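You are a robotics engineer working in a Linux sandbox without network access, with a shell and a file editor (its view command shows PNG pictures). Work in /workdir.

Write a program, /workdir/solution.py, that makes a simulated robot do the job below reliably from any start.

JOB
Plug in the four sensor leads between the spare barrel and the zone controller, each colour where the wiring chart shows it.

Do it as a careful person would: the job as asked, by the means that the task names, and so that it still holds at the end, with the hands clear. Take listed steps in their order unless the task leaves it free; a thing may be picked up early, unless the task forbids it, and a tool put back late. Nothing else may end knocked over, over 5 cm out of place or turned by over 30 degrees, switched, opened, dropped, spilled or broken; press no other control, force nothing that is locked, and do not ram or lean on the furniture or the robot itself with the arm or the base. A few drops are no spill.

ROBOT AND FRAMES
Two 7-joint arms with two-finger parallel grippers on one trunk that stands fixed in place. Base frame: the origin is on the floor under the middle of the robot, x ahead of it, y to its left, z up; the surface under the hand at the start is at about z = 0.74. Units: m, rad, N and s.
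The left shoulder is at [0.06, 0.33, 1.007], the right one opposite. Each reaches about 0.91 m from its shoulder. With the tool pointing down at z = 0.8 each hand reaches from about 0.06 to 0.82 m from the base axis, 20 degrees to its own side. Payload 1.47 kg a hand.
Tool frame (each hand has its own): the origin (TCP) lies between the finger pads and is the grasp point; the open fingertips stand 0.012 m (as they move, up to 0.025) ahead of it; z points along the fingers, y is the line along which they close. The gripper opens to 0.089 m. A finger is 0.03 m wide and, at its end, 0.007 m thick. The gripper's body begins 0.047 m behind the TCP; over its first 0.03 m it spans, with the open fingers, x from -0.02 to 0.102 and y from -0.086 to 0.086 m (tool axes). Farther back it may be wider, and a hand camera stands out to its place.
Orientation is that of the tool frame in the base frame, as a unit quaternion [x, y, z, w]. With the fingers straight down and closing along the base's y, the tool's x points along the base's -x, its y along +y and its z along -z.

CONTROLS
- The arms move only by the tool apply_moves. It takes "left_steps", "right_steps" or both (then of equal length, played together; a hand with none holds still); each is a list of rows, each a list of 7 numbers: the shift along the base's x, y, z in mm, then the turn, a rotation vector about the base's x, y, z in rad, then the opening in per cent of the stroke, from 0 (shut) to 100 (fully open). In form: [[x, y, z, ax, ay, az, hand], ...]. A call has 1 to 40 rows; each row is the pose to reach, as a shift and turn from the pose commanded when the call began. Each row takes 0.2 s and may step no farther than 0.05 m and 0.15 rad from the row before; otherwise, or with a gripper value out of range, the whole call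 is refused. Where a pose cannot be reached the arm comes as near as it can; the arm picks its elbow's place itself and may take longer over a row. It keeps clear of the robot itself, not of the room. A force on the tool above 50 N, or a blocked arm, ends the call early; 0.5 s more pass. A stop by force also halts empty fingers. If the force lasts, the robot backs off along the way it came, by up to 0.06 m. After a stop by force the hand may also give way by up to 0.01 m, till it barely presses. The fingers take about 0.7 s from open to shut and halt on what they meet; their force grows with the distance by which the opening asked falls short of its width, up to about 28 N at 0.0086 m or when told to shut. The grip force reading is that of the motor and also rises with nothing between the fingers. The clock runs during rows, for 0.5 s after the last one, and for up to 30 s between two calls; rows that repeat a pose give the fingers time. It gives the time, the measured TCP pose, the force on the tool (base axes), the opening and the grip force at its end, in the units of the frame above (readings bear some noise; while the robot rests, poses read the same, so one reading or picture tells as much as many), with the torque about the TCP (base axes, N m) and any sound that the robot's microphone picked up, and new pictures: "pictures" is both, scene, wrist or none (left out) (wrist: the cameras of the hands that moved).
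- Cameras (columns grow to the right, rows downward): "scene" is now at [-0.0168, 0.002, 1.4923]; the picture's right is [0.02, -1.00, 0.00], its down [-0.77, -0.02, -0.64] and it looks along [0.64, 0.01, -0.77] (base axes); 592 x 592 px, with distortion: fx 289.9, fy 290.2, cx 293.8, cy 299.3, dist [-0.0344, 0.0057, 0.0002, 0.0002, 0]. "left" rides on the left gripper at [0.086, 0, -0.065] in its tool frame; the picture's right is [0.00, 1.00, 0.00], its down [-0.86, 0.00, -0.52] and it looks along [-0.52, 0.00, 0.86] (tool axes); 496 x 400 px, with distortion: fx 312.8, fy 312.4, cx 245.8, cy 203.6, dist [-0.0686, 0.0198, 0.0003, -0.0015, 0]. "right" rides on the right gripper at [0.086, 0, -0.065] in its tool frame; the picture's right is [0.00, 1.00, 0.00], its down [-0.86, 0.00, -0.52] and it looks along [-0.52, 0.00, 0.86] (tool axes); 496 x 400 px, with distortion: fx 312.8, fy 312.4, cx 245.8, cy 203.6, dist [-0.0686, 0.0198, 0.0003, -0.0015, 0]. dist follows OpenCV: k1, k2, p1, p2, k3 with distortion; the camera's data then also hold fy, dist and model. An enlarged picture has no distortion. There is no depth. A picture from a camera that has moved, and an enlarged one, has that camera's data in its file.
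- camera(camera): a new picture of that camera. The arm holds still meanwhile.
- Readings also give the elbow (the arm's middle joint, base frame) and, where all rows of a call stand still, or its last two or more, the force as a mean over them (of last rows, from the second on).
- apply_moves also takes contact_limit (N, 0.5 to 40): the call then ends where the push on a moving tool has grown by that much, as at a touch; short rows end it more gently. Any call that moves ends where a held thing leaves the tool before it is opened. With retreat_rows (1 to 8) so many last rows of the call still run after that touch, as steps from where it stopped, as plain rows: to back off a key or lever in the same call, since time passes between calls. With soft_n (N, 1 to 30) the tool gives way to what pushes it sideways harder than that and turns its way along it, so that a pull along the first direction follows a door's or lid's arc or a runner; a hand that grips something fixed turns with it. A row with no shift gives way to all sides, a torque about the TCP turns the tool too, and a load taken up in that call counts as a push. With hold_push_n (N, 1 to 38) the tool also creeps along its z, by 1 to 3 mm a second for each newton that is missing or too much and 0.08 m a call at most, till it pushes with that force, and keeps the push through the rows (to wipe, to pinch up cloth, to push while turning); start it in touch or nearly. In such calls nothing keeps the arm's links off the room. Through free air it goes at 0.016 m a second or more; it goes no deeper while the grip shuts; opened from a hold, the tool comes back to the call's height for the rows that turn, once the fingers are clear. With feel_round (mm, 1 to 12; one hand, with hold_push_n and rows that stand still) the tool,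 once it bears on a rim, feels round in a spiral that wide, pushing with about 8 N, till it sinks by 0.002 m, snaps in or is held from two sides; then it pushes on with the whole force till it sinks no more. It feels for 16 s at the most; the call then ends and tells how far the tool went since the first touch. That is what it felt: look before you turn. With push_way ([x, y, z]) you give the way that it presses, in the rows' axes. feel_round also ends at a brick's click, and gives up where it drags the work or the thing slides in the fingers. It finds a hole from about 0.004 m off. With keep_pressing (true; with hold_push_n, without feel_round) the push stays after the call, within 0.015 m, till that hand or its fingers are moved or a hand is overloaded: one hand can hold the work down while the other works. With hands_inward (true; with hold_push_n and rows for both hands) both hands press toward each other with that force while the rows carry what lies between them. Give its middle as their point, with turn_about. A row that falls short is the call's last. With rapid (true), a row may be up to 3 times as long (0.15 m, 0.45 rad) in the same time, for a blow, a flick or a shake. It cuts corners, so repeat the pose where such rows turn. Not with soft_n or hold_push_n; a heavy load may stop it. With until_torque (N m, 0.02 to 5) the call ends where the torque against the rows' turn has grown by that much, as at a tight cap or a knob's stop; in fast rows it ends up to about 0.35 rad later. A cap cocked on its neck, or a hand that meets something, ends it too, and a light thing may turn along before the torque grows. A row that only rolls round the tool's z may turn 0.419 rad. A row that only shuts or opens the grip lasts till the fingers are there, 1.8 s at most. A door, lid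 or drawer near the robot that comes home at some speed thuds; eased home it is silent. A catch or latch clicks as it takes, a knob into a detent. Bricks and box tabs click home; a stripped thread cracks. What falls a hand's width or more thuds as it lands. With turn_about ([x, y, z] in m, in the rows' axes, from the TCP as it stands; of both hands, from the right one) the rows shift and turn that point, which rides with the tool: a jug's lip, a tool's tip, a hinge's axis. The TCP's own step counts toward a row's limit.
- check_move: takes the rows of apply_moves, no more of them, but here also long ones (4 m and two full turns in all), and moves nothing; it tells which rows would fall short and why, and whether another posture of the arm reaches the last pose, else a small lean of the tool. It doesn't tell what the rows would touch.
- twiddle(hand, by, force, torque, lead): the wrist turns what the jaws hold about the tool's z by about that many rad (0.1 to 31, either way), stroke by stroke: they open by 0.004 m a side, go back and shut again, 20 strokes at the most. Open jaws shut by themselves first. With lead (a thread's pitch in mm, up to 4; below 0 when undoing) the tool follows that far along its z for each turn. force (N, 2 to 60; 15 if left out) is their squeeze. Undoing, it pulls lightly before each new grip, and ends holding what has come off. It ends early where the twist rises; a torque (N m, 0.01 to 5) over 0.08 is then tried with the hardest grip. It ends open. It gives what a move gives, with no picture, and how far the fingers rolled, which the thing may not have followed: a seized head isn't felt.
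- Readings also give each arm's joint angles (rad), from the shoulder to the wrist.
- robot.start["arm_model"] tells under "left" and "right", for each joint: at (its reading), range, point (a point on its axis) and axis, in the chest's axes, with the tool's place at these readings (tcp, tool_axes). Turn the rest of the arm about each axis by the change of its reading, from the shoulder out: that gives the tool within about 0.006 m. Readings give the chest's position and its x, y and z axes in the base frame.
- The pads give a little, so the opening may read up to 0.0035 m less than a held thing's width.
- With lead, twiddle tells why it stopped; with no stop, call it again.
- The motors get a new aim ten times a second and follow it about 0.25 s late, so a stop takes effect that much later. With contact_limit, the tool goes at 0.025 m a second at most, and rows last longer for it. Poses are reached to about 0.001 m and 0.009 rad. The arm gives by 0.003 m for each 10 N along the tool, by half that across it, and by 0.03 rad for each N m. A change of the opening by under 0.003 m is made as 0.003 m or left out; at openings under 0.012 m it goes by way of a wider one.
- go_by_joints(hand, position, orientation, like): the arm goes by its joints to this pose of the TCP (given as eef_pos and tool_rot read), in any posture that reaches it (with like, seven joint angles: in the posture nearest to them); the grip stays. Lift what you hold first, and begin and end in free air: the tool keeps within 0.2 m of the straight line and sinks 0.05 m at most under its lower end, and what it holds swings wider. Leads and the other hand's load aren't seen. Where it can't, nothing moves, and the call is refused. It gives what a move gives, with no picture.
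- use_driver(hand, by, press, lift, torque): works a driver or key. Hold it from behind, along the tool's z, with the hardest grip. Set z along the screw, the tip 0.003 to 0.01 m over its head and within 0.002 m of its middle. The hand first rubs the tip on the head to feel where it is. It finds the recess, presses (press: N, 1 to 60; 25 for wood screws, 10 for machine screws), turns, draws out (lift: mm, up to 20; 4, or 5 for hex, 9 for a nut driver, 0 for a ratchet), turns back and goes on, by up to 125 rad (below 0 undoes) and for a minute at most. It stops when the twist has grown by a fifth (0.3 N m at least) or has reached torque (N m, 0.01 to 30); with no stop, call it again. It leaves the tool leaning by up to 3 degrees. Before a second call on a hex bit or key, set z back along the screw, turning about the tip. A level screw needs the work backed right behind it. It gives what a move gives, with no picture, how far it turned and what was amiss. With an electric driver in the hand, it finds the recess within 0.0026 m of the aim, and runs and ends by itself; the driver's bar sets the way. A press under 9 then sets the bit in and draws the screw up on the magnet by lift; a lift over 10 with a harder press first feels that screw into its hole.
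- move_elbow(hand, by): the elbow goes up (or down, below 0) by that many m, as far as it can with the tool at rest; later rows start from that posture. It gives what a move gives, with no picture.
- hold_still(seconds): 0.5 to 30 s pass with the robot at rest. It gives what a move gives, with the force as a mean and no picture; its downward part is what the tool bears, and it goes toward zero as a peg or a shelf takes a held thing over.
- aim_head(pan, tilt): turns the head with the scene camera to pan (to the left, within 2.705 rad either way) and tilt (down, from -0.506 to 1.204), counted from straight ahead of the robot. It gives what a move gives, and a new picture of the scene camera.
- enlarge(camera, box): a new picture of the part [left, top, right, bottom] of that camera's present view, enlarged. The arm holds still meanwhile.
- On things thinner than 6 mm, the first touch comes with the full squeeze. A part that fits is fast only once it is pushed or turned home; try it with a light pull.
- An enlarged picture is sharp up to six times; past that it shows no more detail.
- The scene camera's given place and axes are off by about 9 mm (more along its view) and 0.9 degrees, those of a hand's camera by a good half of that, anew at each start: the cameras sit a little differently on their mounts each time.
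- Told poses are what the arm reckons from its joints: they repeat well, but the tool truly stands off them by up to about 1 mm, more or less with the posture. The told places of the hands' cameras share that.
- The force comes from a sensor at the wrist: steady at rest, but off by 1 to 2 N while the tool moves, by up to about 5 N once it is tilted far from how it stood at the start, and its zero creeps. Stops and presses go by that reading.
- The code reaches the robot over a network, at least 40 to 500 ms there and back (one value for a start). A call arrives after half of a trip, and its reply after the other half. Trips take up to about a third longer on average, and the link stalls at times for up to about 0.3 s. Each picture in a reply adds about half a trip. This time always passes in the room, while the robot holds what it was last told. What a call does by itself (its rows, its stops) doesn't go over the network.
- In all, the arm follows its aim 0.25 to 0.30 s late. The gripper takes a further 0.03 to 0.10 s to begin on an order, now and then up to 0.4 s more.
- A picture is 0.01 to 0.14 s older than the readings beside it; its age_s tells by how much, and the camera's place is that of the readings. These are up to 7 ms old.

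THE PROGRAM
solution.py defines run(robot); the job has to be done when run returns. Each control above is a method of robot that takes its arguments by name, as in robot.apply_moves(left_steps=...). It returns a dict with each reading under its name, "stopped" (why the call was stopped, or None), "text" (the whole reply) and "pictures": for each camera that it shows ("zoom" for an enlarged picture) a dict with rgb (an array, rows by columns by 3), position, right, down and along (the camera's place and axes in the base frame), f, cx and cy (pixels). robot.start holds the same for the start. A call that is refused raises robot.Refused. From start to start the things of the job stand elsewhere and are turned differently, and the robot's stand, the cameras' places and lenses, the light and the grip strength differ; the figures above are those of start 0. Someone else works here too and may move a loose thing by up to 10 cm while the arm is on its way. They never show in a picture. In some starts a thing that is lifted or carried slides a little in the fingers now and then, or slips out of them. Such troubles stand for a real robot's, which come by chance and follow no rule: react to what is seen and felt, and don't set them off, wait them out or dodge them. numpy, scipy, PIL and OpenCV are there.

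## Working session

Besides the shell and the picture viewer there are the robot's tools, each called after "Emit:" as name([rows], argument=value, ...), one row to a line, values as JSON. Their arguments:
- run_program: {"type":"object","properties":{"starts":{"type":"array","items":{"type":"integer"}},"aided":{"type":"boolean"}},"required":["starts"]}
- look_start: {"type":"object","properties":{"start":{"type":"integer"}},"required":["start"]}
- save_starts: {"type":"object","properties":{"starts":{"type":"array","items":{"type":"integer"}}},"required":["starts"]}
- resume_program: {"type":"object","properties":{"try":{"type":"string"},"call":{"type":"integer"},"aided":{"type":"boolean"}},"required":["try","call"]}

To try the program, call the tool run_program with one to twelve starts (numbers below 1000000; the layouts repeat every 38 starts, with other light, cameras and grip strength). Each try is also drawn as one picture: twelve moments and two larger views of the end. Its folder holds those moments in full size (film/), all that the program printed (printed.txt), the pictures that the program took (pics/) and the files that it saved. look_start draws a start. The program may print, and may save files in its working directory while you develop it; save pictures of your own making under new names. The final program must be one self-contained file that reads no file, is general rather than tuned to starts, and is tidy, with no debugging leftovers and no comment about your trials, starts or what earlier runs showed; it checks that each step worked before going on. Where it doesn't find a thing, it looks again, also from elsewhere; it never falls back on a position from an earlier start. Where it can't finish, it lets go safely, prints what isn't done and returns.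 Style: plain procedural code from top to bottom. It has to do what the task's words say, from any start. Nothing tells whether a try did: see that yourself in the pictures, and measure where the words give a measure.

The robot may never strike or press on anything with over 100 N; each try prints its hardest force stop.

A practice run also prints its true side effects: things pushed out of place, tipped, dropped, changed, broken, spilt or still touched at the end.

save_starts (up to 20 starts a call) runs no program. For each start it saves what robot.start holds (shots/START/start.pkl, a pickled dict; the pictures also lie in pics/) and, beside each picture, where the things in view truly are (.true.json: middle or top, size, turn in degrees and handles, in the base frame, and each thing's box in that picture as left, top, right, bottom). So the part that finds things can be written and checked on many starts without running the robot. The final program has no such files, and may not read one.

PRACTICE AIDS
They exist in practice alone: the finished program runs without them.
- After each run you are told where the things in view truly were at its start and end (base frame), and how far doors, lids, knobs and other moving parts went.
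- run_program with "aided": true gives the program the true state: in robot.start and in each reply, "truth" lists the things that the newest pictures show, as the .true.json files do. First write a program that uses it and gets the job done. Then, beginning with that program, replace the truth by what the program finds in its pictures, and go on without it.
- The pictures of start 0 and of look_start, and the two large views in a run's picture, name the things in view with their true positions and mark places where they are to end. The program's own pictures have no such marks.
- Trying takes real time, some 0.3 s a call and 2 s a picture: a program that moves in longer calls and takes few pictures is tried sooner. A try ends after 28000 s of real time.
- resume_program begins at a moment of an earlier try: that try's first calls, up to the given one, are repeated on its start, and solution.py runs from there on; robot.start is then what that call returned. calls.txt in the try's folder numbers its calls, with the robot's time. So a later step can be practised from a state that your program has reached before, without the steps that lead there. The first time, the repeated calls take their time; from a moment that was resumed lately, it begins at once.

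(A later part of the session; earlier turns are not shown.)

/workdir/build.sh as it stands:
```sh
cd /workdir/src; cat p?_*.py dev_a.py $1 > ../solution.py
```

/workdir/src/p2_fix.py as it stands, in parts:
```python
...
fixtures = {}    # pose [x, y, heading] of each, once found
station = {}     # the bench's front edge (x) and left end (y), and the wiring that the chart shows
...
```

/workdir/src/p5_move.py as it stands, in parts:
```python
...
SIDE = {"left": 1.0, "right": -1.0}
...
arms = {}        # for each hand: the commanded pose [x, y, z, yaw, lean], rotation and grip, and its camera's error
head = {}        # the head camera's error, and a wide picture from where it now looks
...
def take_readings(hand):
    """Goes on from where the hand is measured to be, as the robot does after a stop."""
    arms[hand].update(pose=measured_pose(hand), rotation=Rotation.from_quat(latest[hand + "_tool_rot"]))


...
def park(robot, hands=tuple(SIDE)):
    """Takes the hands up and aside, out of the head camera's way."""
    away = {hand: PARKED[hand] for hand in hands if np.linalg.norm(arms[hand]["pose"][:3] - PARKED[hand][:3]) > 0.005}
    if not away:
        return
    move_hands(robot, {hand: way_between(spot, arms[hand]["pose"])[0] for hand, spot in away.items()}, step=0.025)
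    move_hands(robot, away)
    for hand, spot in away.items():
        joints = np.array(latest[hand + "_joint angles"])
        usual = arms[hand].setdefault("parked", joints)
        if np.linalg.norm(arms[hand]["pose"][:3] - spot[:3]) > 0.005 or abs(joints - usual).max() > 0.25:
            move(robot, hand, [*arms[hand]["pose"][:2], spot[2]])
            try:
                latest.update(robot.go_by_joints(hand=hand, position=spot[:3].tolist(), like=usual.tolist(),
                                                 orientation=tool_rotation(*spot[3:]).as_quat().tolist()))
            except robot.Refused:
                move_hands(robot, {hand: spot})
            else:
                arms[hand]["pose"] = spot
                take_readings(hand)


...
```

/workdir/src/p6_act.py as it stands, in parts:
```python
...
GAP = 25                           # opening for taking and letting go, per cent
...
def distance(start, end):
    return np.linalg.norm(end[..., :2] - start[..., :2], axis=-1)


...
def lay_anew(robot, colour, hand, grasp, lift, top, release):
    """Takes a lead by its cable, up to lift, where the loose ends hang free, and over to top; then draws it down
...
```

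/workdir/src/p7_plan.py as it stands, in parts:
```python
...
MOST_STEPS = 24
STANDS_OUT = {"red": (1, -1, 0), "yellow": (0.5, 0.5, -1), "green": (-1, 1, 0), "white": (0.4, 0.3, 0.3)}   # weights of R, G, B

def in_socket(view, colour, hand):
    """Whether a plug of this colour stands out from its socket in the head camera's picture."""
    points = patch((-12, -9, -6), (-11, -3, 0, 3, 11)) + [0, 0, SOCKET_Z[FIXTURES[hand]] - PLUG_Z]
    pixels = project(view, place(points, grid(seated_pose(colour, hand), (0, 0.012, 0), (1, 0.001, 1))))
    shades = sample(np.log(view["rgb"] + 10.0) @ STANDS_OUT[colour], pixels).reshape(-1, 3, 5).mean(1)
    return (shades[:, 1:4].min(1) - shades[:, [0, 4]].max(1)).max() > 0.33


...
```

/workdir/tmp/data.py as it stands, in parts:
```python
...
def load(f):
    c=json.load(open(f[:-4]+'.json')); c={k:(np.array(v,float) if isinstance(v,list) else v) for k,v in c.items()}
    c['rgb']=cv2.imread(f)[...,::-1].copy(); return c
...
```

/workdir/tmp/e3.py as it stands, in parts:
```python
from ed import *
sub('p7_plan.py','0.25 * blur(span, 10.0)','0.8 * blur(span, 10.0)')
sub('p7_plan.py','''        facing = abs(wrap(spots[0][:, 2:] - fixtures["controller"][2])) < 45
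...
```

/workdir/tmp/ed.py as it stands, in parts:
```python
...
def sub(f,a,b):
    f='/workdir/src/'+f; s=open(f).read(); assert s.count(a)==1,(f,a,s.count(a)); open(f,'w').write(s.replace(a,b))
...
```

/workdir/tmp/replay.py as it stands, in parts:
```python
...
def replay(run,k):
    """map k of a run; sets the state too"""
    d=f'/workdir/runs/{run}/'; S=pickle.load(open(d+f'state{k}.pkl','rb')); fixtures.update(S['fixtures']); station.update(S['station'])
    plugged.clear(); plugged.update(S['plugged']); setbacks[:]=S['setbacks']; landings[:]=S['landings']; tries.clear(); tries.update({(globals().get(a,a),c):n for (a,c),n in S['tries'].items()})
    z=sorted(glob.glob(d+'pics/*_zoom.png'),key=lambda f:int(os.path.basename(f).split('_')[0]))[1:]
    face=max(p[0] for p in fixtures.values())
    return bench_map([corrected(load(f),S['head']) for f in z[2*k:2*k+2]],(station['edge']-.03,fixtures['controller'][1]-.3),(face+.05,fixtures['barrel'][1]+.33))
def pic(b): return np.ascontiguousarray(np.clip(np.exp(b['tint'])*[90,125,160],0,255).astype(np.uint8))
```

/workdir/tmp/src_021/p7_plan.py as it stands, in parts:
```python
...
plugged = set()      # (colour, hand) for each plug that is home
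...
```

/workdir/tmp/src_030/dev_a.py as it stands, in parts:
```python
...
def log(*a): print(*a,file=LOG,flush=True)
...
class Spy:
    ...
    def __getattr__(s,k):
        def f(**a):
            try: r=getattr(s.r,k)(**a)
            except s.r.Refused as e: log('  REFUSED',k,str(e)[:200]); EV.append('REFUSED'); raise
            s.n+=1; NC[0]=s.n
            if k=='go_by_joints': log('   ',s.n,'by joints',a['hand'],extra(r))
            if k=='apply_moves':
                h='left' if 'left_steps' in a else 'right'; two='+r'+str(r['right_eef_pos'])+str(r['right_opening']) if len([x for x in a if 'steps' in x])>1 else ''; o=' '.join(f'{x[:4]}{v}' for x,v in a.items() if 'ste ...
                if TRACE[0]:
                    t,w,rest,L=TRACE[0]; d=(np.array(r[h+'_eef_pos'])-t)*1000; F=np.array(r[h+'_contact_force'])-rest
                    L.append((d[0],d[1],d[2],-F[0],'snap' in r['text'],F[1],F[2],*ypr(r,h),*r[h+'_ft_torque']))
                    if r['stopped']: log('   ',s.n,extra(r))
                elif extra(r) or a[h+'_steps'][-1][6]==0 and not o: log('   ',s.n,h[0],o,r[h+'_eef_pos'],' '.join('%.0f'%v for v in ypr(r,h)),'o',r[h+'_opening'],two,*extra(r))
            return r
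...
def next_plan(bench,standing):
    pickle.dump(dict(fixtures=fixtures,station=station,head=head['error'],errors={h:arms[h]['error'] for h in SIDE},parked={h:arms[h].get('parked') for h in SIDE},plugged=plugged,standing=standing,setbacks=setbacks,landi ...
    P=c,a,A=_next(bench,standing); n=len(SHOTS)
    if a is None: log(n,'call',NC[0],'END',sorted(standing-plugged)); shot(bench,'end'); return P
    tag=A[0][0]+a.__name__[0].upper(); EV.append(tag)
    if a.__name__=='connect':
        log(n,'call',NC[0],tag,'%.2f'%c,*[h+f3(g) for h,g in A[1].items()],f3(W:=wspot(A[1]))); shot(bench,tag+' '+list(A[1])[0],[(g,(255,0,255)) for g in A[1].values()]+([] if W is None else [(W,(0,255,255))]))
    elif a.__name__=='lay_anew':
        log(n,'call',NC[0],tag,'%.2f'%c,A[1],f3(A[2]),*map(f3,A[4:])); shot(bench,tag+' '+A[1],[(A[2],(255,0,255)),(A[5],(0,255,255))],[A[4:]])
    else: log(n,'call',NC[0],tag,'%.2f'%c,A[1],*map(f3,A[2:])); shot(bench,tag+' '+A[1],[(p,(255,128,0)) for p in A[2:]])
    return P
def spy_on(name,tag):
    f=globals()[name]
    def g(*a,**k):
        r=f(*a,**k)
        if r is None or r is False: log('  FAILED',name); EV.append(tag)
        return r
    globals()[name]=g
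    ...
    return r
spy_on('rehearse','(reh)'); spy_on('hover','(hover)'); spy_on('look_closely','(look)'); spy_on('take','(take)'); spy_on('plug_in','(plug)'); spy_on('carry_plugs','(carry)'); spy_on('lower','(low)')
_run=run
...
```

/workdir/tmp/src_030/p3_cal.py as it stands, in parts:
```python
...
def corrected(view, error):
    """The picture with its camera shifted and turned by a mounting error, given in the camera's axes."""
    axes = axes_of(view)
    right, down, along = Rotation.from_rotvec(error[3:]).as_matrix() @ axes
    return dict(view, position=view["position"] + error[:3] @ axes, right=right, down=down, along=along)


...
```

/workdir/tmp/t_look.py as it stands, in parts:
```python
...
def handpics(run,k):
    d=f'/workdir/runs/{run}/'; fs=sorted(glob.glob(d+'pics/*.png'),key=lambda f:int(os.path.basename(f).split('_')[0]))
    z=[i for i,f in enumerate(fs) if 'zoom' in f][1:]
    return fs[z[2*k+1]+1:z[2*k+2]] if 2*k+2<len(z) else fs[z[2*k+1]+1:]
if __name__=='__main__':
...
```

```bash
cd /workdir/tmp; python - <<'EOF'
from ed import *
import pickle
sub('p7_plan.py','"white": (0.4, 0.3, 0.3)}   #','"white": (0.2, 0.15, 0.15)}   #')
sub('p7_plan.py','.max() > 0.33','.max() > 0.25')
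sub('dev_a.py',"s.n+=1; NC[0]=s.n","s.n+=1; NC[0]=s.n; NC[1]+=k=='enlarge'")
sub('dev_a.py',"NC=[0];","NC=[0,0];")
sub('dev_a.py',"call=NC[0])","call=NC[0],nz=NC[1])")
sub('dev_a.py',"spy_on('rehearse'","""_edge=on_edge
def on_edge(bench,colour,hand):
    p=bench['points'][bench[colour]>.5]; p=p[distance(arms[hand]['pose'],p)>.12]; r=_edge(bench,colour,hand)
    log('  on_edge',r,len(p),np.sum(p[:,0]<station['edge']+.012),'%.3f'%(p[:,0].min(initial=9)-station['edge']))
    if r: EV.append('(EDGE)'); cv2.imwrite(f'edge{NC[0]}.png',np.uint8(np.clip(np.exp(bench['tint'])*[90,125,160],0,255)*(1-bench[colour][...,None]*[0,1,0]))[::-1,::-1,::-1])
    return r
spy_on('rehearse'""")
s=open('replay.py').read()
s=s.replace("z[2*k:2*k+2]],","z[(n:=S.get('nz',2*k+3)-3):n+2]],"); open('replay.py','w').write(s)
s=open('t_look.py').read()
s=s.replace("    return fs[z[2*k+1]+1:z[2*k+2]] if 2*k+2<len(z) else fs[z[2*k+1]+1:]","    n=pickle.load(open(d+f'state{k}.pkl','rb')).get('nz',2*k+3)-3\n    return fs[z[n+1]+1:z[n+2]] if n+2<len(z) else fs[z[n+1]+1:]"); open('t_look.py','w').write(s)
open('mk_resume.py','w').write('''import pickle,sys,base64
# mk_resume.py run k -> src/dev_s.py : makes find_station restore the state of that step
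S=open(f'/workdir/runs/{sys.argv[1]}/state{sys.argv[2]}.pkl','rb').read()
open('/workdir/src/dev_s.py','w').write("""
import base64
S=pickle.loads(base64.b64decode(%r))
def find_station(robot):
    fixtures.update(S['fixtures']); station.update(S['station']); head['error']=S['head']; plugged.update(S['plugged'])
    head['wide']=corrected(robot.camera(camera='scene')['pictures']['scene'],head['error'])
    for h in SIDE: arms[h].update(error=S['errors'][h],parked=S['parked'][h],grip=GAP)
    before(robot)
    return True
def before(robot): pass
""" % base64.b64encode(S))
''')
EOF
python mk_resume.py 030_start40 4; cat >> ../src/dev_s.py <<'EOF'
def before(robot):
    global take
    arms['right']['pose'][3]=-258; arms['right'].update(grip=0,taken_at=np.array([.463,-.394,-258])); take_readings('right')
    t=take; take=lambda *a: True
    lay_anew(robot,'white','right',None,np.array([0.4723,-0.3158,1.1304]),np.array([0.42988,-0.08165,1.10036]),np.array([0.31573,-0.37026,-201.58])); take=t
EOF
cd ..; ./build.sh dev_s.py
```

```text
(no output)
```

Emit:
resume_program(try="030_start40", call=251, aided=true)

```text
start 40: the program ran to its end; ended at 829 s after 84 calls; force stops 0; side effects: none; picture: runs/032_start40/film.png
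truly, at the start (base frame, m): red sensor lead middle [0.465, 0.255, 0.744]; red sensor plug middle [0.381, 0.132, 0.746], turned 156.0 degrees; red sensor plug middle [0.421, 0.112, 0.746], turned 148.0 degrees; yellow sensor lead middle [0.413, -0.303, 0.743]; yellow sensor plug middle [0.375, -0.158, 0.746], turned -177.0 degrees; yellow sensor plug middle [0.419, -0.154, 0.746], turned -178.0 degrees; green sensor lead middle [0.463, 0.161, 0.743]; green sensor plug middle [0.439, 0.011, 0.746], turned 166.0 degrees; green sensor plug middle [0.483, 0.016, 0.746], turned 3.0 degrees; white sensor lead middle [0.513, -0.319, 0.743]; white sensor plug middle [0.492, -0.198, 0.746], turned -153.0 degrees; white sensor plug middle [0.528, -0.173, 0.746], turned 49.0 degrees; red scrap tray middle [0.425, -0.482, 0.755], turned -90.0 degrees
truly, at the end (base frame, m): red sensor lead middle [0.527, 0.039, 0.763]; red sensor plug middle [0.598, 0.242, 0.802], turned -91.0 degrees; red sensor plug middle [0.598, -0.168, 0.778], turned 125.0 degrees; yellow sensor lead middle [0.499, 0.041, 0.762]; yellow sensor plug middle [0.598, -0.11, 0.778], turned 73.0 degrees; yellow sensor plug middle [0.598, 0.176, 0.802], turned 87.0 degrees; green sensor lead middle [0.532, -0.085, 0.762]; green sensor plug middle [0.598, 0.11, 0.802], turned -96.0 degrees; green sensor plug middle [0.598, -0.283, 0.778], turned 91.0 degrees; white sensor lead middle [0.519, -0.076, 0.76]; white sensor plug middle [0.598, -0.226, 0.778], turned 89.0 degrees; white sensor plug middle [0.598, 0.044, 0.802], turned 90.0 degrees; red scrap tray middle [0.425, -0.482, 0.755], turned -90.0 degrees; brass die middle [0.46, -0.667, 0.848], turned -90.0 degrees; knurled die nut middle [0.46,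 -0.667, 0.811], turned -90.0 degrees; red tape gun middle [0.489, 0.612, 0.769], turned 5.0 degrees
8 (EDGE) wC 827.8
```

```bash
cd /workdir; ./build.sh; rm -rf tmp/src_033; cp -r src tmp/src_033
```

```text
(no output)
```

Emit:
run_program(starts=[56,57,58,59,61,62,63,64,68,70,71,73])

```text
start 56: the program ran to its end; ended at 855 s after 397 calls; force stops 0; side effects: none; picture: runs/033_start56/film.png
truly, at the start (base frame, m): red sensor lead middle [0.371, 0.193, 0.743]; red sensor plug middle [0.319, 0.053, 0.746], turned 109.0 degrees; red sensor plug middle [0.362, 0.043, 0.746], turned 165.0 degrees; yellow sensor lead middle [0.406, -0.295, 0.743]; yellow sensor plug middle [0.32, -0.173, 0.746], turned -157.0 degrees; yellow sensor plug middle [0.36, -0.154, 0.746], turned -158.0 degrees; green sensor lead middle [0.53, 0.171, 0.743]; green sensor plug middle [0.464, 0.037, 0.746], turned 150.0 degrees; green sensor plug middle [0.507, 0.024, 0.746], turned 4.0 degrees; white sensor lead middle [0.531, -0.306, 0.743]; white sensor plug middle [0.503, -0.174, 0.746], turned -160.0 degrees; white sensor plug middle [0.542, -0.155, 0.746], turned 31.0 degrees; red scrap tray middle [0.375, -0.482, 0.755], turned -90.0 degrees
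truly, at the end (base frame, m): red sensor lead middle [0.477, 0.039, 0.762]; red sensor plug middle [0.548, 0.242, 0.802], turned -91.0 degrees; red sensor plug middle [0.548, -0.167, 0.778], turned -93.0 degrees; yellow sensor lead middle [0.437, 0.031, 0.765]; yellow sensor plug middle [0.548, -0.11, 0.778], turned -89.0 degrees; yellow sensor plug middle [0.548, 0.176, 0.802], turned -82.0 degrees; green sensor lead middle [0.468, -0.087, 0.764]; green sensor plug middle [0.548, 0.11, 0.802], turned -94.0 degrees; green sensor plug middle [0.548, -0.284, 0.778], turned 87.0 degrees; white sensor lead middle [0.471, -0.436, 0.754]; white sensor plug middle [0.435, -0.333, 0.748], turned -172.0 degrees; white sensor plug middle [0.509, -0.299, 0.747], turned 130.0 degrees; red scrap tray middle [0.372, -0.481, 0.755], turned -89.0 degrees; brass die middle [0.41, -0.667, 0.848], turned -90.0 degrees; knurled die nut middle [0.41, -0.667, 0.811], turned -90.0 degrees; red tape gun middle [0.439, 0.612, 0.769], turned 5.0 degrees
Not done: the white lead isn't plugged into socket 4 of the barrel.
Not done: the white lead isn't plugged into socket C of the controller.
6 gR gL (EDGE) (EDGE) gC rC yC wL wL (low) (take) wL (look) (take) wL (look) (take) wR wL (low) (take) wL (low) (take) wL (low) (take) wL (look) (take) wL (low) (take) wL (look) (take) wL 854.7

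start 57: the program ran to its end; ended at 694 s after 314 calls; force stops 0; side effects: none; picture: runs/033_start57/film.png
truly, at the start (base frame, m): red sensor lead middle [0.323, 0.195, 0.743]; red sensor plug middle [0.25, 0.064, 0.746], turned 100.0 degrees; red sensor plug middle [0.291, 0.049, 0.746], turned 156.0 degrees; yellow sensor lead middle [0.239, -0.177, 0.743]; yellow sensor plug middle [0.244, -0.028, 0.746], turned 166.0 degrees; yellow sensor plug middle [0.287, -0.036, 0.746], turned 165.0 degrees; green sensor lead middle [0.468, 0.298, 0.743]; green sensor plug middle [0.429, 0.161, 0.746], turned 121.0 degrees; green sensor plug middle [0.47, 0.145, 0.746], turned 79.0 degrees; white sensor lead middle [0.384, -0.239, 0.743]; white sensor plug middle [0.349, -0.094, 0.746], turned 174.0 degrees; white sensor plug middle [0.393, -0.09, 0.746], turned 21.0 degrees; red scrap tray middle [0.325, -0.431, 0.755], turned -90.0 degrees
truly, at the end (base frame, m): red sensor lead middle [0.43, 0.089, 0.763]; red sensor plug middle [0.498, 0.292, 0.802], turned -90.0 degrees; red sensor plug middle [0.498, -0.117, 0.778], turned -96.0 degrees; yellow sensor lead middle [0.393, 0.077, 0.761]; yellow sensor plug middle [0.498, -0.06, 0.778], turned -89.0 degrees; yellow sensor plug middle [0.498, 0.227, 0.802], turned -14.0 degrees; green sensor lead middle [0.425, -0.041, 0.762]; green sensor plug middle [0.498, 0.16, 0.802], turned -94.0 degrees; green sensor plug middle [0.498, -0.233, 0.778], turned 92.0 degrees; white sensor lead middle [0.385, -0.027, 0.765]; white sensor plug middle [0.498, -0.175, 0.778], turned -91.0 degrees; white sensor plug middle [0.498, 0.095, 0.802], turned 89.0 degrees; brass die middle [0.36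, -0.616, 0.848], turned -90.0 degrees; knurled die nut middle [0.36, -0.616, 0.811], turned -90.0 degrees; red scrap tray middle [0.325, -0.431, 0.755], turned -90.0 degrees; red tape gun middle [0.389, 0.662, 0.769], turned 5.0 degrees
8 gL gC rC yC wL wC 693.8

start 58: the program ran to its end; ended at 754 s after 348 calls; force stops 0; side effects: none; picture: runs/033_start58/film.png
truly, at the start (base frame, m): red sensor lead middle [0.289, 0.172, 0.743]; red sensor plug middle [0.331, 0.028, 0.746], turned -178.0 degrees; red sensor plug middle [0.37, 0.047, 0.746], turned -158.0 degrees; yellow sensor lead middle [0.305, -0.282, 0.743]; yellow sensor plug middle [0.302, -0.133, 0.746], turned 169.0 degrees; yellow sensor plug middle [0.346, -0.139, 0.746], turned 168.0 degrees; green sensor lead middle [0.519, 0.135, 0.743]; green sensor plug middle [0.462, 0.002, 0.746], turned 131.0 degrees; green sensor plug middle [0.502, -0.016, 0.746], turned 57.0 degrees; white sensor lead middle [0.517, -0.366, 0.743]; white sensor plug middle [0.461, -0.236, 0.746], turned -159.0 degrees; white sensor plug middle [0.5, -0.215, 0.746], turned 39.0 degrees; red scrap tray middle [0.375, -0.532, 0.755], turned -90.0 degrees
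truly, at the end (base frame, m): red sensor lead middle [0.479, -0.009, 0.762]; red sensor plug middle [0.548, 0.192, 0.802], turned -90.0 degrees; red sensor plug middle [0.548, -0.217, 0.778], turned -93.0 degrees; yellow sensor lead middle [0.437, -0.02, 0.765]; yellow sensor plug middle [0.548, -0.16, 0.778], turned -90.0 degrees; yellow sensor plug middle [0.548, 0.126, 0.802], turned -83.0 degrees; green sensor lead middle [0.476, -0.142, 0.764]; green sensor plug middle [0.548, 0.06, 0.802], turned 99.0 degrees; green sensor plug middle [0.548, -0.333, 0.778], turned 89.0 degrees; white sensor lead middle [0.453, -0.156, 0.774]; white sensor plug middle [0.548, -0.276, 0.778], turned -86.0 degrees; white sensor plug middle [0.548, -0.006, 0.802], turned 86.0 degrees; red scrap tray middle [0.375, -0.532, 0.755], turned -90.0 degrees; red tape gun middle [0.439, 0.562, 0.769], turned 5.0 degrees; brass die middle [0.41, -0.717, 0.848], turned -90.0 degrees; knurled die nut middle [0.41, -0.717, 0.811], turned -90.0 degrees
8 gL gC rC yC wL wL wC 753.5

start 59: the program ran to its end; ended at 762 s after 322 calls; force stops 0; side effects: none; picture: runs/033_start59/film.png
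truly, at the start (base frame, m): red sensor lead middle [0.378, 0.303, 0.743]; red sensor plug middle [0.416, 0.159, 0.746], turned -162.0 degrees; red sensor plug middle [0.456, 0.176, 0.746], turned -159.0 degrees; yellow sensor lead middle [0.39, -0.141, 0.743]; yellow sensor plug middle [0.371, 0.009, 0.746], turned 174.0 degrees; yellow sensor plug middle [0.401, 0.005, 0.746], turned 175.0 degrees; green sensor lead middle [0.53, 0.354, 0.743]; green sensor plug middle [0.551, 0.206, 0.746], turned -176.0 degrees; green sensor plug middle [0.593, 0.219, 0.746], turned 38.0 degrees; white sensor lead middle [0.461, -0.037, 0.744]; white sensor plug middle [0.517, 0.101, 0.746], turned 152.0 degrees; white sensor plug middle [0.556, 0.079, 0.746], turned 152.0 degrees
truly, at the end (base frame, m): red sensor lead middle [0.583, 0.192, 0.76]; red sensor plug middle [0.648, 0.392, 0.802], turned -90.0 degrees; red sensor plug middle [0.648, -0.017, 0.778], turned -93.0 degrees; yellow sensor lead middle [0.579, 0.138, 0.771]; yellow sensor plug middle [0.648, 0.04, 0.778], turned -89.0 degrees; yellow sensor plug middle [0.648, 0.326, 0.802], turned -81.0 degrees; green sensor lead middle [0.584, 0.071, 0.767]; green sensor plug middle [0.648, -0.133, 0.778], turned -92.0 degrees; green sensor plug middle [0.648, 0.26, 0.802], turned 93.0 degrees; white sensor lead middle [0.541, 0.057, 0.764]; white sensor plug middle [0.648, -0.076, 0.778], turned -88.0 degrees; white sensor plug middle [0.648, 0.194, 0.802], turned 7.0 degrees; brass die middle [0.51, -0.517, 0.848], turned -90.0 degrees; knurled die nut middle [0.51, -0.517, 0.811], turned -90.0 degrees; red scrap tray middle [0.475, -0.332, 0.755], turned -90.0 degrees
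8 rC wL gL gC yC wC 760.8

start 61: the program ran to its end; ended at 832 s after 352 calls; force stops 0; side effects: none; picture: runs/033_start61/film.png
truly, at the start (base frame, m): red sensor lead middle [0.218, 0.145, 0.743]; red sensor plug middle [0.24, -0.003, 0.747], turned -165.0 degrees; red sensor plug middle [0.282, 0.01, 0.747], turned -165.0 degrees; yellow sensor lead middle [0.287, -0.364, 0.743]; yellow sensor plug middle [0.266, -0.214, 0.746], turned 174.0 degrees; yellow sensor plug middle [0.309, -0.22, 0.746], turned 0.0 degrees; green sensor lead middle [0.409, 0.111, 0.743]; green sensor plug middle [0.334, -0.018, 0.746], turned 146.0 degrees; green sensor plug middle [0.375, -0.034, 0.746], turned -1.0 degrees; white sensor lead middle [0.357, -0.334, 0.743]; white sensor plug middle [0.383, -0.19, 0.746], turned -14.0 degrees; white sensor plug middle [0.425, -0.2, 0.746], turned 153.0 degrees; red scrap tray middle [0.325, -0.549, 0.755], turned -80.0 degrees
truly, at the end (base frame, m): red sensor lead middle [0.406, -0.016, 0.771]; red sensor plug middle [0.498, 0.192, 0.802], turned -91.0 degrees; red sensor plug middle [0.498, -0.218, 0.778], turned -92.0 degrees; yellow sensor lead middle [0.392, -0.019, 0.759]; yellow sensor plug middle [0.498, -0.16, 0.778], turned -88.0 degrees; yellow sensor plug middle [0.498, 0.126, 0.802], turned 87.0 degrees; green sensor lead middle [0.423, -0.136, 0.764]; green sensor plug middle [0.498, 0.06, 0.802], turned -92.0 degrees; green sensor plug middle [0.498, -0.334, 0.778], turned 90.0 degrees; white sensor lead middle [0.387, -0.156, 0.763]; white sensor plug middle [0.498, -0.276, 0.778], turned -89.0 degrees; white sensor plug middle [0.498, -0.006, 0.802], turned 89.0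 degrees; red scrap tray middle [0.325, -0.549, 0.755], turned -80.0 degrees; red tape gun middle [0.389, 0.562, 0.769], turned 5.0 degrees; brass die middle [0.36, -0.717, 0.848], turned -90.0 degrees; knurled die nut middle [0.36, -0.717, 0.811], turned -90.0 degrees
8 gC yL yC wL (EDGE) wL wC rC 830.8

start 62: the program ran to its end; ended at 667 s after 320 calls; force stops 0; side effects: none; picture: runs/033_start62/film.png
truly, at the start (base frame, m): red sensor lead middle [0.328, 0.262, 0.743]; red sensor plug middle [0.267, 0.127, 0.746], turned 151.0 degrees; red sensor plug middle [0.298, 0.117, 0.747], turned 174.0 degrees; yellow sensor lead middle [0.33, -0.235, 0.743]; yellow sensor plug middle [0.276, -0.096, 0.746], turned -170.0 degrees; yellow sensor plug middle [0.319, -0.086, 0.746], turned -169.0 degrees; green sensor lead middle [0.403, 0.118, 0.743]; green sensor plug middle [0.475, -0.013, 0.746], turned 156.0 degrees; green sensor plug middle [0.51, 0.014, 0.746], turned 90.0 degrees; white sensor lead middle [0.297, -0.15, 0.747]; white sensor plug middle [0.341, -0.013, 0.746], turned 143.0 degrees; white sensor plug middle [0.382, -0.029, 0.746], turned 5.0 degrees
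truly, at the end (base frame, m): red sensor lead middle [0.429, 0.089, 0.761]; red sensor plug middle [0.498, 0.292, 0.802], turned -91.0 degrees; red sensor plug middle [0.498, -0.117, 0.778], turned -97.0 degrees; yellow sensor lead middle [0.38, 0.077, 0.774]; yellow sensor plug middle [0.498, -0.059, 0.778], turned -90.0 degrees; yellow sensor plug middle [0.498, 0.226, 0.802], turned 78.0 degrees; green sensor lead middle [0.411, -0.035, 0.771]; green sensor plug middle [0.498, 0.16, 0.802], turned -90.0 degrees; green sensor plug middle [0.498, -0.233, 0.778], turned 92.0 degrees; white sensor lead middle [0.405, -0.028, 0.761]; white sensor plug middle [0.498, -0.176, 0.778], turned -88.0 degrees; white sensor plug middle [0.498, 0.095, 0.802], turned 89.0 degrees; brass die middle [0.36, -0.616, 0.848], turned -90.0 degrees; knurled die nut middle [0.36, -0.616, 0.811], turned -90.0 degrees; red scrap tray middle [0.325, -0.431, 0.755], turned -90.0 degrees; red tape gun middle [0.389, 0.662, 0.769], turned 5.0 degrees
8 wL wC rC gL gC yC 666.1

start 63: the program ran to its end; ended at 868 s after 384 calls; force stops 0; side effects: none; picture: runs/033_start63/film.png
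truly, at the start (base frame, m): red sensor lead middle [0.418, 0.343, 0.743]; red sensor plug middle [0.427, 0.194, 0.746], turned 133.0 degrees; red sensor plug middle [0.47, 0.203, 0.746], turned -171.0 degrees; yellow sensor lead middle [0.48, -0.182, 0.744]; yellow sensor plug middle [0.378, -0.073, 0.747], turned 18.0 degrees; yellow sensor plug middle [0.413, -0.049, 0.746], turned -148.0 degrees; green sensor lead middle [0.569, 0.341, 0.743]; green sensor plug middle [0.586, 0.193, 0.746], turned -177.0 degrees; green sensor plug middle [0.628, 0.204, 0.746], turned 36.0 degrees; white sensor lead middle [0.435, -0.15, 0.743]; white sensor plug middle [0.472, 0.001, 0.746], turned -17.0 degrees; white sensor plug middle [0.514, -0.03, 0.746], turned 162.0 degrees; red scrap tray middle [0.475, -0.382, 0.755], turned -90.0 degrees
truly, at the end (base frame, m): red sensor lead middle [0.578, 0.139, 0.764]; red sensor plug middle [0.648, 0.342, 0.802], turned -92.0 degrees; red sensor plug middle [0.648, -0.067, 0.778], turned 92.0 degrees; yellow sensor lead middle [0.556, 0.131, 0.762]; yellow sensor plug middle [0.648, 0.276, 0.802], turned -88.0 degrees; yellow sensor plug middle [0.648, -0.01, 0.778], turned -90.0 degrees; green sensor lead middle [0.552, 0.015, 0.777]; green sensor plug middle [0.648, 0.21, 0.802], turned -91.0 degrees; green sensor plug middle [0.648, -0.184, 0.778], turned 91.0 degrees; white sensor lead middle [0.543, -0.002, 0.781]; white sensor plug middle [0.648, -0.126, 0.778], turned -94.0 degrees; white sensor plug middle [0.648, 0.144, 0.802], turned -90.0 degrees; brass die middle [0.51, -0.567, 0.848], turned -90.0 degrees; knurled die nut middle [0.51, -0.567, 0.811], turned -90.0 degrees; red scrap tray middle [0.475, -0.382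, 0.755], turned -90.0 degrees
8 wL rL rC yL yC (low) (take) yC wC gL gC 867.7

start 64: the program ran to its end; ended at 655 s after 319 calls; force stops 0; side effects: none; picture: runs/033_start64/film.png
truly, at the start (base frame, m): red sensor lead middle [0.247, 0.206, 0.739]; red sensor plug middle [0.287, 0.061, 0.746], turned -155.0 degrees; red sensor plug middle [0.326, 0.08, 0.746], turned -155.0 degrees; yellow sensor lead middle [0.353, -0.233, 0.743]; yellow sensor plug middle [0.316, -0.089, 0.746], turned -178.0 degrees; yellow sensor plug middle [0.36, -0.084, 0.746], turned -178.0 degrees; green sensor lead middle [0.5, 0.148, 0.743]; green sensor plug middle [0.502, -0.001, 0.746], turned 177.0 degrees; green sensor plug middle [0.546, 0.006, 0.746], turned 31.0 degrees; white sensor lead middle [0.494, -0.24, 0.743]; white sensor plug middle [0.437, -0.102, 0.746], turned -177.0 degrees; white sensor plug middle [0.48, -0.091, 0.746], turned 30.0 degrees; red scrap tray middle [0.375, -0.482, 0.755], turned -90.0 degrees
truly, at the end (base frame, m): red sensor lead middle [0.474, 0.039, 0.761]; red sensor plug middle [0.548, 0.242, 0.802], turned -90.0 degrees; red sensor plug middle [0.548, -0.168, 0.778], turned -91.0 degrees; yellow sensor lead middle [0.432, 0.028, 0.769]; yellow sensor plug middle [0.548, -0.11, 0.778], turned -89.0 degrees; yellow sensor plug middle [0.548, 0.176, 0.802], turned -67.0 degrees; green sensor lead middle [0.471, -0.087, 0.769]; green sensor plug middle [0.548, 0.11, 0.802], turned -92.0 degrees; green sensor plug middle [0.548, -0.283, 0.778], turned 90.0 degrees; white sensor lead middle [0.466, -0.099, 0.759]; white sensor plug middle [0.548, -0.226, 0.778], turned -84.0 degrees; white sensor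 plug middle [0.548, 0.044, 0.802], turned 89.0 degrees; red scrap tray middle [0.375, -0.482, 0.755], turned -90.0 degrees; brass die middle [0.41, -0.667, 0.848], turned -90.0 degrees; knurled die nut middle [0.41, -0.667, 0.811], turned -90.0 degrees; red tape gun middle [0.439, 0.612, 0.769], turned 5.0 degrees
8 wC gL gC (look) (take) gC rC yC 654.5

start 68: the program ran to its end; ended at 762 s after 331 calls; force stops 0; side effects: none; picture: runs/033_start68/film.png
truly, at the start (base frame, m): red sensor lead middle [0.386, 0.167, 0.743]; red sensor plug middle [0.32, 0.033, 0.746], turned 103.0 degrees; red sensor plug middle [0.361, 0.02, 0.746], turned 159.0 degrees; yellow sensor lead middle [0.358, -0.207, 0.743]; yellow sensor plug middle [0.327, -0.061, 0.746], turned 180.0 degrees; yellow sensor plug middle [0.371, -0.058, 0.746], turned 179.0 degrees; green sensor lead middle [0.492, 0.047, 0.743]; green sensor plug middle [0.559, -0.087, 0.746], turned -145.0 degrees; green sensor plug middle [0.593, -0.059, 0.746], turned -145.0 degrees; white sensor lead middle [0.552, -0.159, 0.743]; white sensor plug middle [0.474, -0.039, 0.746], turned -171.0 degrees; white sensor plug middle [0.512, -0.018, 0.746], turned 134.0 degrees
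truly, at the end (base frame, m): red sensor lead middle [0.52, 0.037, 0.763]; red sensor plug middle [0.598, 0.242, 0.802], turned -90.0 degrees; red sensor plug middle [0.598, -0.167, 0.778], turned -159.0 degrees; yellow sensor lead middle [0.487, 0.03, 0.765]; yellow sensor plug middle [0.598, -0.109, 0.778], turned -90.0 degrees; yellow sensor plug middle [0.598, 0.177, 0.802], turned -72.0 degrees; green sensor lead middle [0.521, -0.086, 0.765]; green sensor plug middle [0.598, 0.11, 0.802], turned -93.0 degrees; green sensor plug middle [0.598, -0.283, 0.778], turned 90.0 degrees; white sensor lead middle [0.545, -0.088, 0.758]; white sensor plug middle [0.598, -0.226, 0.778], turned -79.0 degrees; white sensor plug middle [0.598, 0.045, 0.802], turned 88.0 degrees; red scrap tray middle [0.425, -0.481, 0.755], turned -90.0 degrees; brass die middle [0.46, -0.666, 0.848], turned -90.0 degrees; knurled die nut middle [0.46, -0.666, 0.811], turned -90.0 degrees; red tape gun middle [0.489, 0.612, 0.769], turned 5.0 degrees
8 wL (low) (take) wL wC gL gC rC yC 761.1

start 70: the program ran to its end; ended at 722 s after 340 calls; force stops 0; side effects: none; picture: runs/033_start70/film.png
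truly, at the start (base frame, m): red sensor lead middle [0.365, 0.272, 0.742]; red sensor plug middle [0.405, 0.128, 0.746], turned -156.0 degrees; red sensor plug middle [0.445, 0.146, 0.746], turned -156.0 degrees; yellow sensor lead middle [0.471, -0.196, 0.743]; yellow sensor plug middle [0.427, -0.054, 0.746], turned -174.0 degrees; yellow sensor plug middle [0.47, -0.047, 0.746], turned -175.0 degrees; green sensor lead middle [0.515, 0.238, 0.743]; green sensor plug middle [0.555, 0.094, 0.746], turned -168.0 degrees; green sensor plug middle [0.595, 0.112, 0.746], turned 45.0 degrees; white sensor lead middle [0.552, -0.252, 0.743]; white sensor plug middle [0.545, -0.103, 0.746], turned 152.0 degrees; white sensor plug middle [0.589, -0.107, 0.746], turned 26.0 degrees
truly, at the end (base frame, m): red sensor lead middle [0.582, 0.089, 0.762]; red sensor plug middle [0.648, 0.292, 0.802], turned -90.0 degrees; red sensor plug middle [0.648, -0.117, 0.778], turned -92.0 degrees; yellow sensor lead middle [0.566, 0.086, 0.76]; yellow sensor plug middle [0.648, -0.06, 0.778], turned -89.0 degrees; yellow sensor plug middle [0.648, 0.227, 0.802], turned 82.0 degrees; green sensor lead middle [0.553, -0.033, 0.77]; green sensor plug middle [0.648, 0.161, 0.802], turned -91.0 degrees; green sensor plug middle [0.648, -0.233, 0.778], turned -106.0 degrees; white sensor lead middle [0.531, -0.039, 0.761]; white sensor plug middle [0.648, -0.176, 0.778], turned -86.0 degrees; white sensor plug middle [0.648, 0.095, 0.802], turned 89.0 degrees; brass die middle [0.51, -0.616, 0.848], turned -90.0 degrees; red scrap tray middle [0.475, -0.431, 0.755], turned -90.0 degrees; knurled die nut middle [0.51, -0.616, 0.811], turned -90.0 degrees; red tape gun middle [0.539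, 0.662, 0.769], turned 5.0 degrees
8 rC yC wL wC gL (EDGE) gC 722.2

start 71: the program ran to its end; ended at 897 s after 406 calls; force stops 0; side effects: none; picture: runs/033_start71/film.png
truly, at the start (base frame, m): red sensor lead middle [0.283, 0.175, 0.743]; red sensor plug middle [0.317, 0.03, 0.746], turned -178.0 degrees; red sensor plug middle [0.357, 0.046, 0.746], turned -162.0 degrees; yellow sensor lead middle [0.319, -0.293, 0.743]; yellow sensor plug middle [0.326, -0.145, 0.746], turned 165.0 degrees; yellow sensor plug middle [0.37, -0.153, 0.746], turned 164.0 degrees; green sensor lead middle [0.508, 0.112, 0.743]; green sensor plug middle [0.507, -0.037, 0.746], turned 176.0 degrees; green sensor plug middle [0.55, -0.031, 0.746], turned 30.0 degrees; white sensor lead middle [0.492, -0.347, 0.743]; white sensor plug middle [0.435, -0.209, 0.746], turned -177.0 degrees; white sensor plug middle [0.478, -0.198, 0.746], turned 30.0 degrees; red scrap tray middle [0.375, -0.532, 0.755], turned -90.0 degrees
truly, at the end (base frame, m): red sensor lead middle [0.478, -0.01, 0.763]; red sensor plug middle [0.548, 0.192, 0.802], turned -91.0 degrees; red sensor plug middle [0.548, -0.218, 0.778], turned -92.0 degrees; yellow sensor lead middle [0.454, -0.011, 0.762]; yellow sensor plug middle [0.548, -0.16, 0.778], turned -89.0 degrees; yellow sensor plug middle [0.548, 0.126, 0.802], turned -85.0 degrees; green sensor lead middle [0.477, -0.135, 0.764]; green sensor plug middle [0.548, 0.06, 0.802], turned -92.0 degrees; green sensor plug middle [0.548, -0.333, 0.778], turned 90.0 degrees; white sensor lead middle [0.432, -0.143, 0.763]; white sensor plug middle [0.548, -0.276, 0.778], turned -87.0 degrees; white sensor plug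 middle [0.548, -0.006, 0.802], turned 90.0 degrees; red scrap tray middle [0.375, -0.532, 0.755], turned -90.0 degrees; red tape gun middle [0.439, 0.562, 0.769], turned 5.0 degrees; brass die middle [0.41, -0.717, 0.848], turned -90.0 degrees; knurled die nut middle [0.41, -0.717, 0.811], turned -90.0 degrees
8 gL (low) (take) gL gL gC rC yC wL (take) wL (EDGE) (EDGE) (EDGE) wC 896.8

start 73: the program ran to its end; ended at 1327 s after 503 calls; force stops 0; side effects: none; picture: runs/033_start73/film.png
truly, at the start (base frame, m): red sensor lead middle [0.268, 0.212, 0.742]; red sensor plug middle [0.302, 0.066, 0.746], turned -159.0 degrees; red sensor plug middle [0.343, 0.083, 0.746], turned -159.0 degrees; yellow sensor lead middle [0.355, -0.274, 0.743]; yellow sensor plug middle [0.331, -0.128, 0.746], turned -5.0 degrees; yellow sensor plug middle [0.375, -0.125, 0.746], turned 4.0 degrees; green sensor lead middle [0.503, 0.201, 0.743]; green sensor plug middle [0.476, 0.055, 0.746], turned 166.0 degrees; green sensor plug middle [0.52, 0.053, 0.746], turned 19.0 degrees; white sensor lead middle [0.399, -0.283, 0.745]; white sensor plug middle [0.462, -0.147, 0.746], turned 149.0 degrees; white sensor plug middle [0.498, -0.172, 0.746], turned 147.0 degrees; red scrap tray middle [0.375, -0.482, 0.755], turned -90.0 degrees
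truly, at the end (base frame, m): red sensor lead middle [0.484, 0.04, 0.762]; red sensor plug middle [0.548, 0.242, 0.802], turned -91.0 degrees; red sensor plug middle [0.548, -0.167, 0.778], turned -93.0 degrees; yellow sensor lead middle [0.451, 0.021, 0.769]; yellow sensor plug middle [0.548, -0.11, 0.778], turned -89.0 degrees; yellow sensor plug middle [0.548, 0.176, 0.802], turned -86.0 degrees; green sensor lead middle [0.465, -0.086, 0.762]; green sensor plug middle [0.548, 0.11, 0.802], turned -93.0 degrees; green sensor plug middle [0.548, -0.283, 0.778], turned 90.0 degrees; white sensor lead middle [0.456, -0.091, 0.759]; white sensor plug middle [0.548, -0.226, 0.778], turned 33.0 degrees; white sensor plug middle [0.548, 0.045, 0.802], turned 74.0 degrees; red scrap tray middle [0.375, -0.482, 0.755], turned -90.0 degrees; brass die middle [0.41, -0.667, 0.848], turned -90.0 degrees; knurled die nut middle [0.41, -0.667, 0.811], turned -90.0 degrees; red tape gun middle [0.439, 0.612, 0.769], turned 5.0 degrees
8 wL (EDGE) (EDGE) (EDGE) rC yL wL gL (EDGE) (EDGE) (EDGE) gL (EDGE) (EDGE) (EDGE) gC yL wL wC yL yC 1326.8
```

```bash
cd /workdir; grep -H "on_edge True" runs/033_start*/log.txt | cut -c6-100; grep -h "on_edge False" runs/033_start*/log.txt | awk '{printf "%s/%s/%s ",$3,$4,$5}'; echo; grep -E "call" runs/033_start56/log.txt | cut -c1-120
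cd tmp; python - <<'EOF'
import glob,cv2,numpy as np
fs=sorted(glob.glob('/workdir/runs/033_start*/edge*.png')); ims=[]
for f in fs:
    im=cv2.resize(cv2.imread(f),(530,228)); cv2.putText(im,f.split('start')[1],(5,20),0,.6,(0,0,255),2); ims.append(im)
while len(ims)%3: ims.append(0*ims[0])
cv2.imwrite('a.png',np.vstack([np.hstack(ims[k:k+3]) for k in range(0,len(ims),3)]))
EOF
```

```text
033_start56/log.txt:  on_edge True 1815 53 -0.008
033_start56/log.txt:  on_edge True 2045 54 -0.008
033_start61/log.txt:  on_edge True 1930 65 -0.008
033_start70/log.txt:  on_edge True 1942 270 -0.008
033_start71/log.txt:  on_edge True 2150 412 -0.008
033_start71/log.txt:  on_edge True 2137 411 -0.008
033_start71/log.txt:  on_edge True 2047 402 -0.008
033_start73/log.txt:  on_edge True 3437 1221 -0.008
033_start73/log.txt:  on_edge True 3547 1211 -0.008
033_start73/log.txt:  on_edge True 3223 1212 -0.008
033_start73/log.txt:  on_edge True 1990 82 -0.008
033_start73/log.txt:  on_edge True 2034 72 -0.008
033_start73/log.txt:  on_edge True 2124 87 -0.008
033_start73/log.txt:  on_edge True 2020 131 -0.008
033_start73/log.txt:  on_edge True 2058 129 -0.008
033_start73/log.txt:  on_edge True 2127 131 -0.008
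1933/0/0.139 1988/0/0.117 1492/0/0.118 1192/0/0.018 2095/0/0.036 1888/0/0.084 1678/0/0.062 1911/0/0.059 1839/6/-0.008 1813/12/-0.008 1938/0/0.095 1748/0/0.038 2200/0/0.083 1493/0/0.068 1936/0/0.067 1946/0/0.053 2159/0/0.030 1953/0/0.134 1952/2/-0.008 1996/0/0.044 1739/0/0.126 1176/0/0.137 1221/0/0.101 1116/0/0.068 1005/0/0.078 1942/0/0.085 1630/0/0.095 
0 call 18 gR 2.00 left (0.534 0.216 -0)
1 call 31 gL 1.69 left (0.496 0.283 -7) (0.411 -0.125 1) (0.451 0.178 -7)
2 call 63 gC 1.36 left(0.394 -0.052 282) right(0.467 -0.092 -90) (0.274 -0.037 282)
3 call 126 rC 1.25 right(0.362 0.059 -99) left(0.320 0.068 260) (0.467 0.059 -99)
4 call 194 yC 1.26 left(0.361 -0.166 112) right(0.322 -0.185 -247) (0.466 -0.151 112)
5 call 260 wL 1.21 right (0.512 -0.409 4) (0.371 -0.078 1) (0.287 -0.379 -16)
6 call 279 wL 1.44 right (0.553 -0.489 -41) (0.372 -0.356 1) (0.493 -0.039 -21)
7 call 293 wL 1.70 right (0.554 -0.489 -219) (0.339 -0.035 1) (0.404 -0.369 -169)
8 call 302 wL 1.88 right (0.536 -0.499 -99) (0.347 -0.030 1) (0.296 -0.364 -189)
9 call 309 wR 1.68 right (0.529 -0.400 -0)
10 call 320 wL 2.01 right (0.505 -0.494 -184) (0.361 -0.029 1) (0.280 -0.359 -194)
11 call 334 wL 2.23 right (0.532 -0.491 -174) (0.357 -0.026 1) (0.277 -0.356 -194)
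12 call 349 wL 2.86 right (0.458 -0.477 -53) (0.420 -0.079 1) (0.293 -0.372 -23)
13 call 363 wL 2.63 right (0.548 -0.489 1) (0.335 -0.058 1) (0.338 -0.369 1)
14 call 370 wL 2.81 right (0.548 -0.489 -179) (0.335 -0.058 1) (0.338 -0.369 -179)
15 call 388 wL 3.03 right (0.552 -0.489 -178) (0.355 -0.040 1) (0.312 -0.354 -188)
16 call 397 wL 3.27 right (0.504 -0.484 -173) (0.334 -0.060 1) (0.429 -0.379 -163)
```

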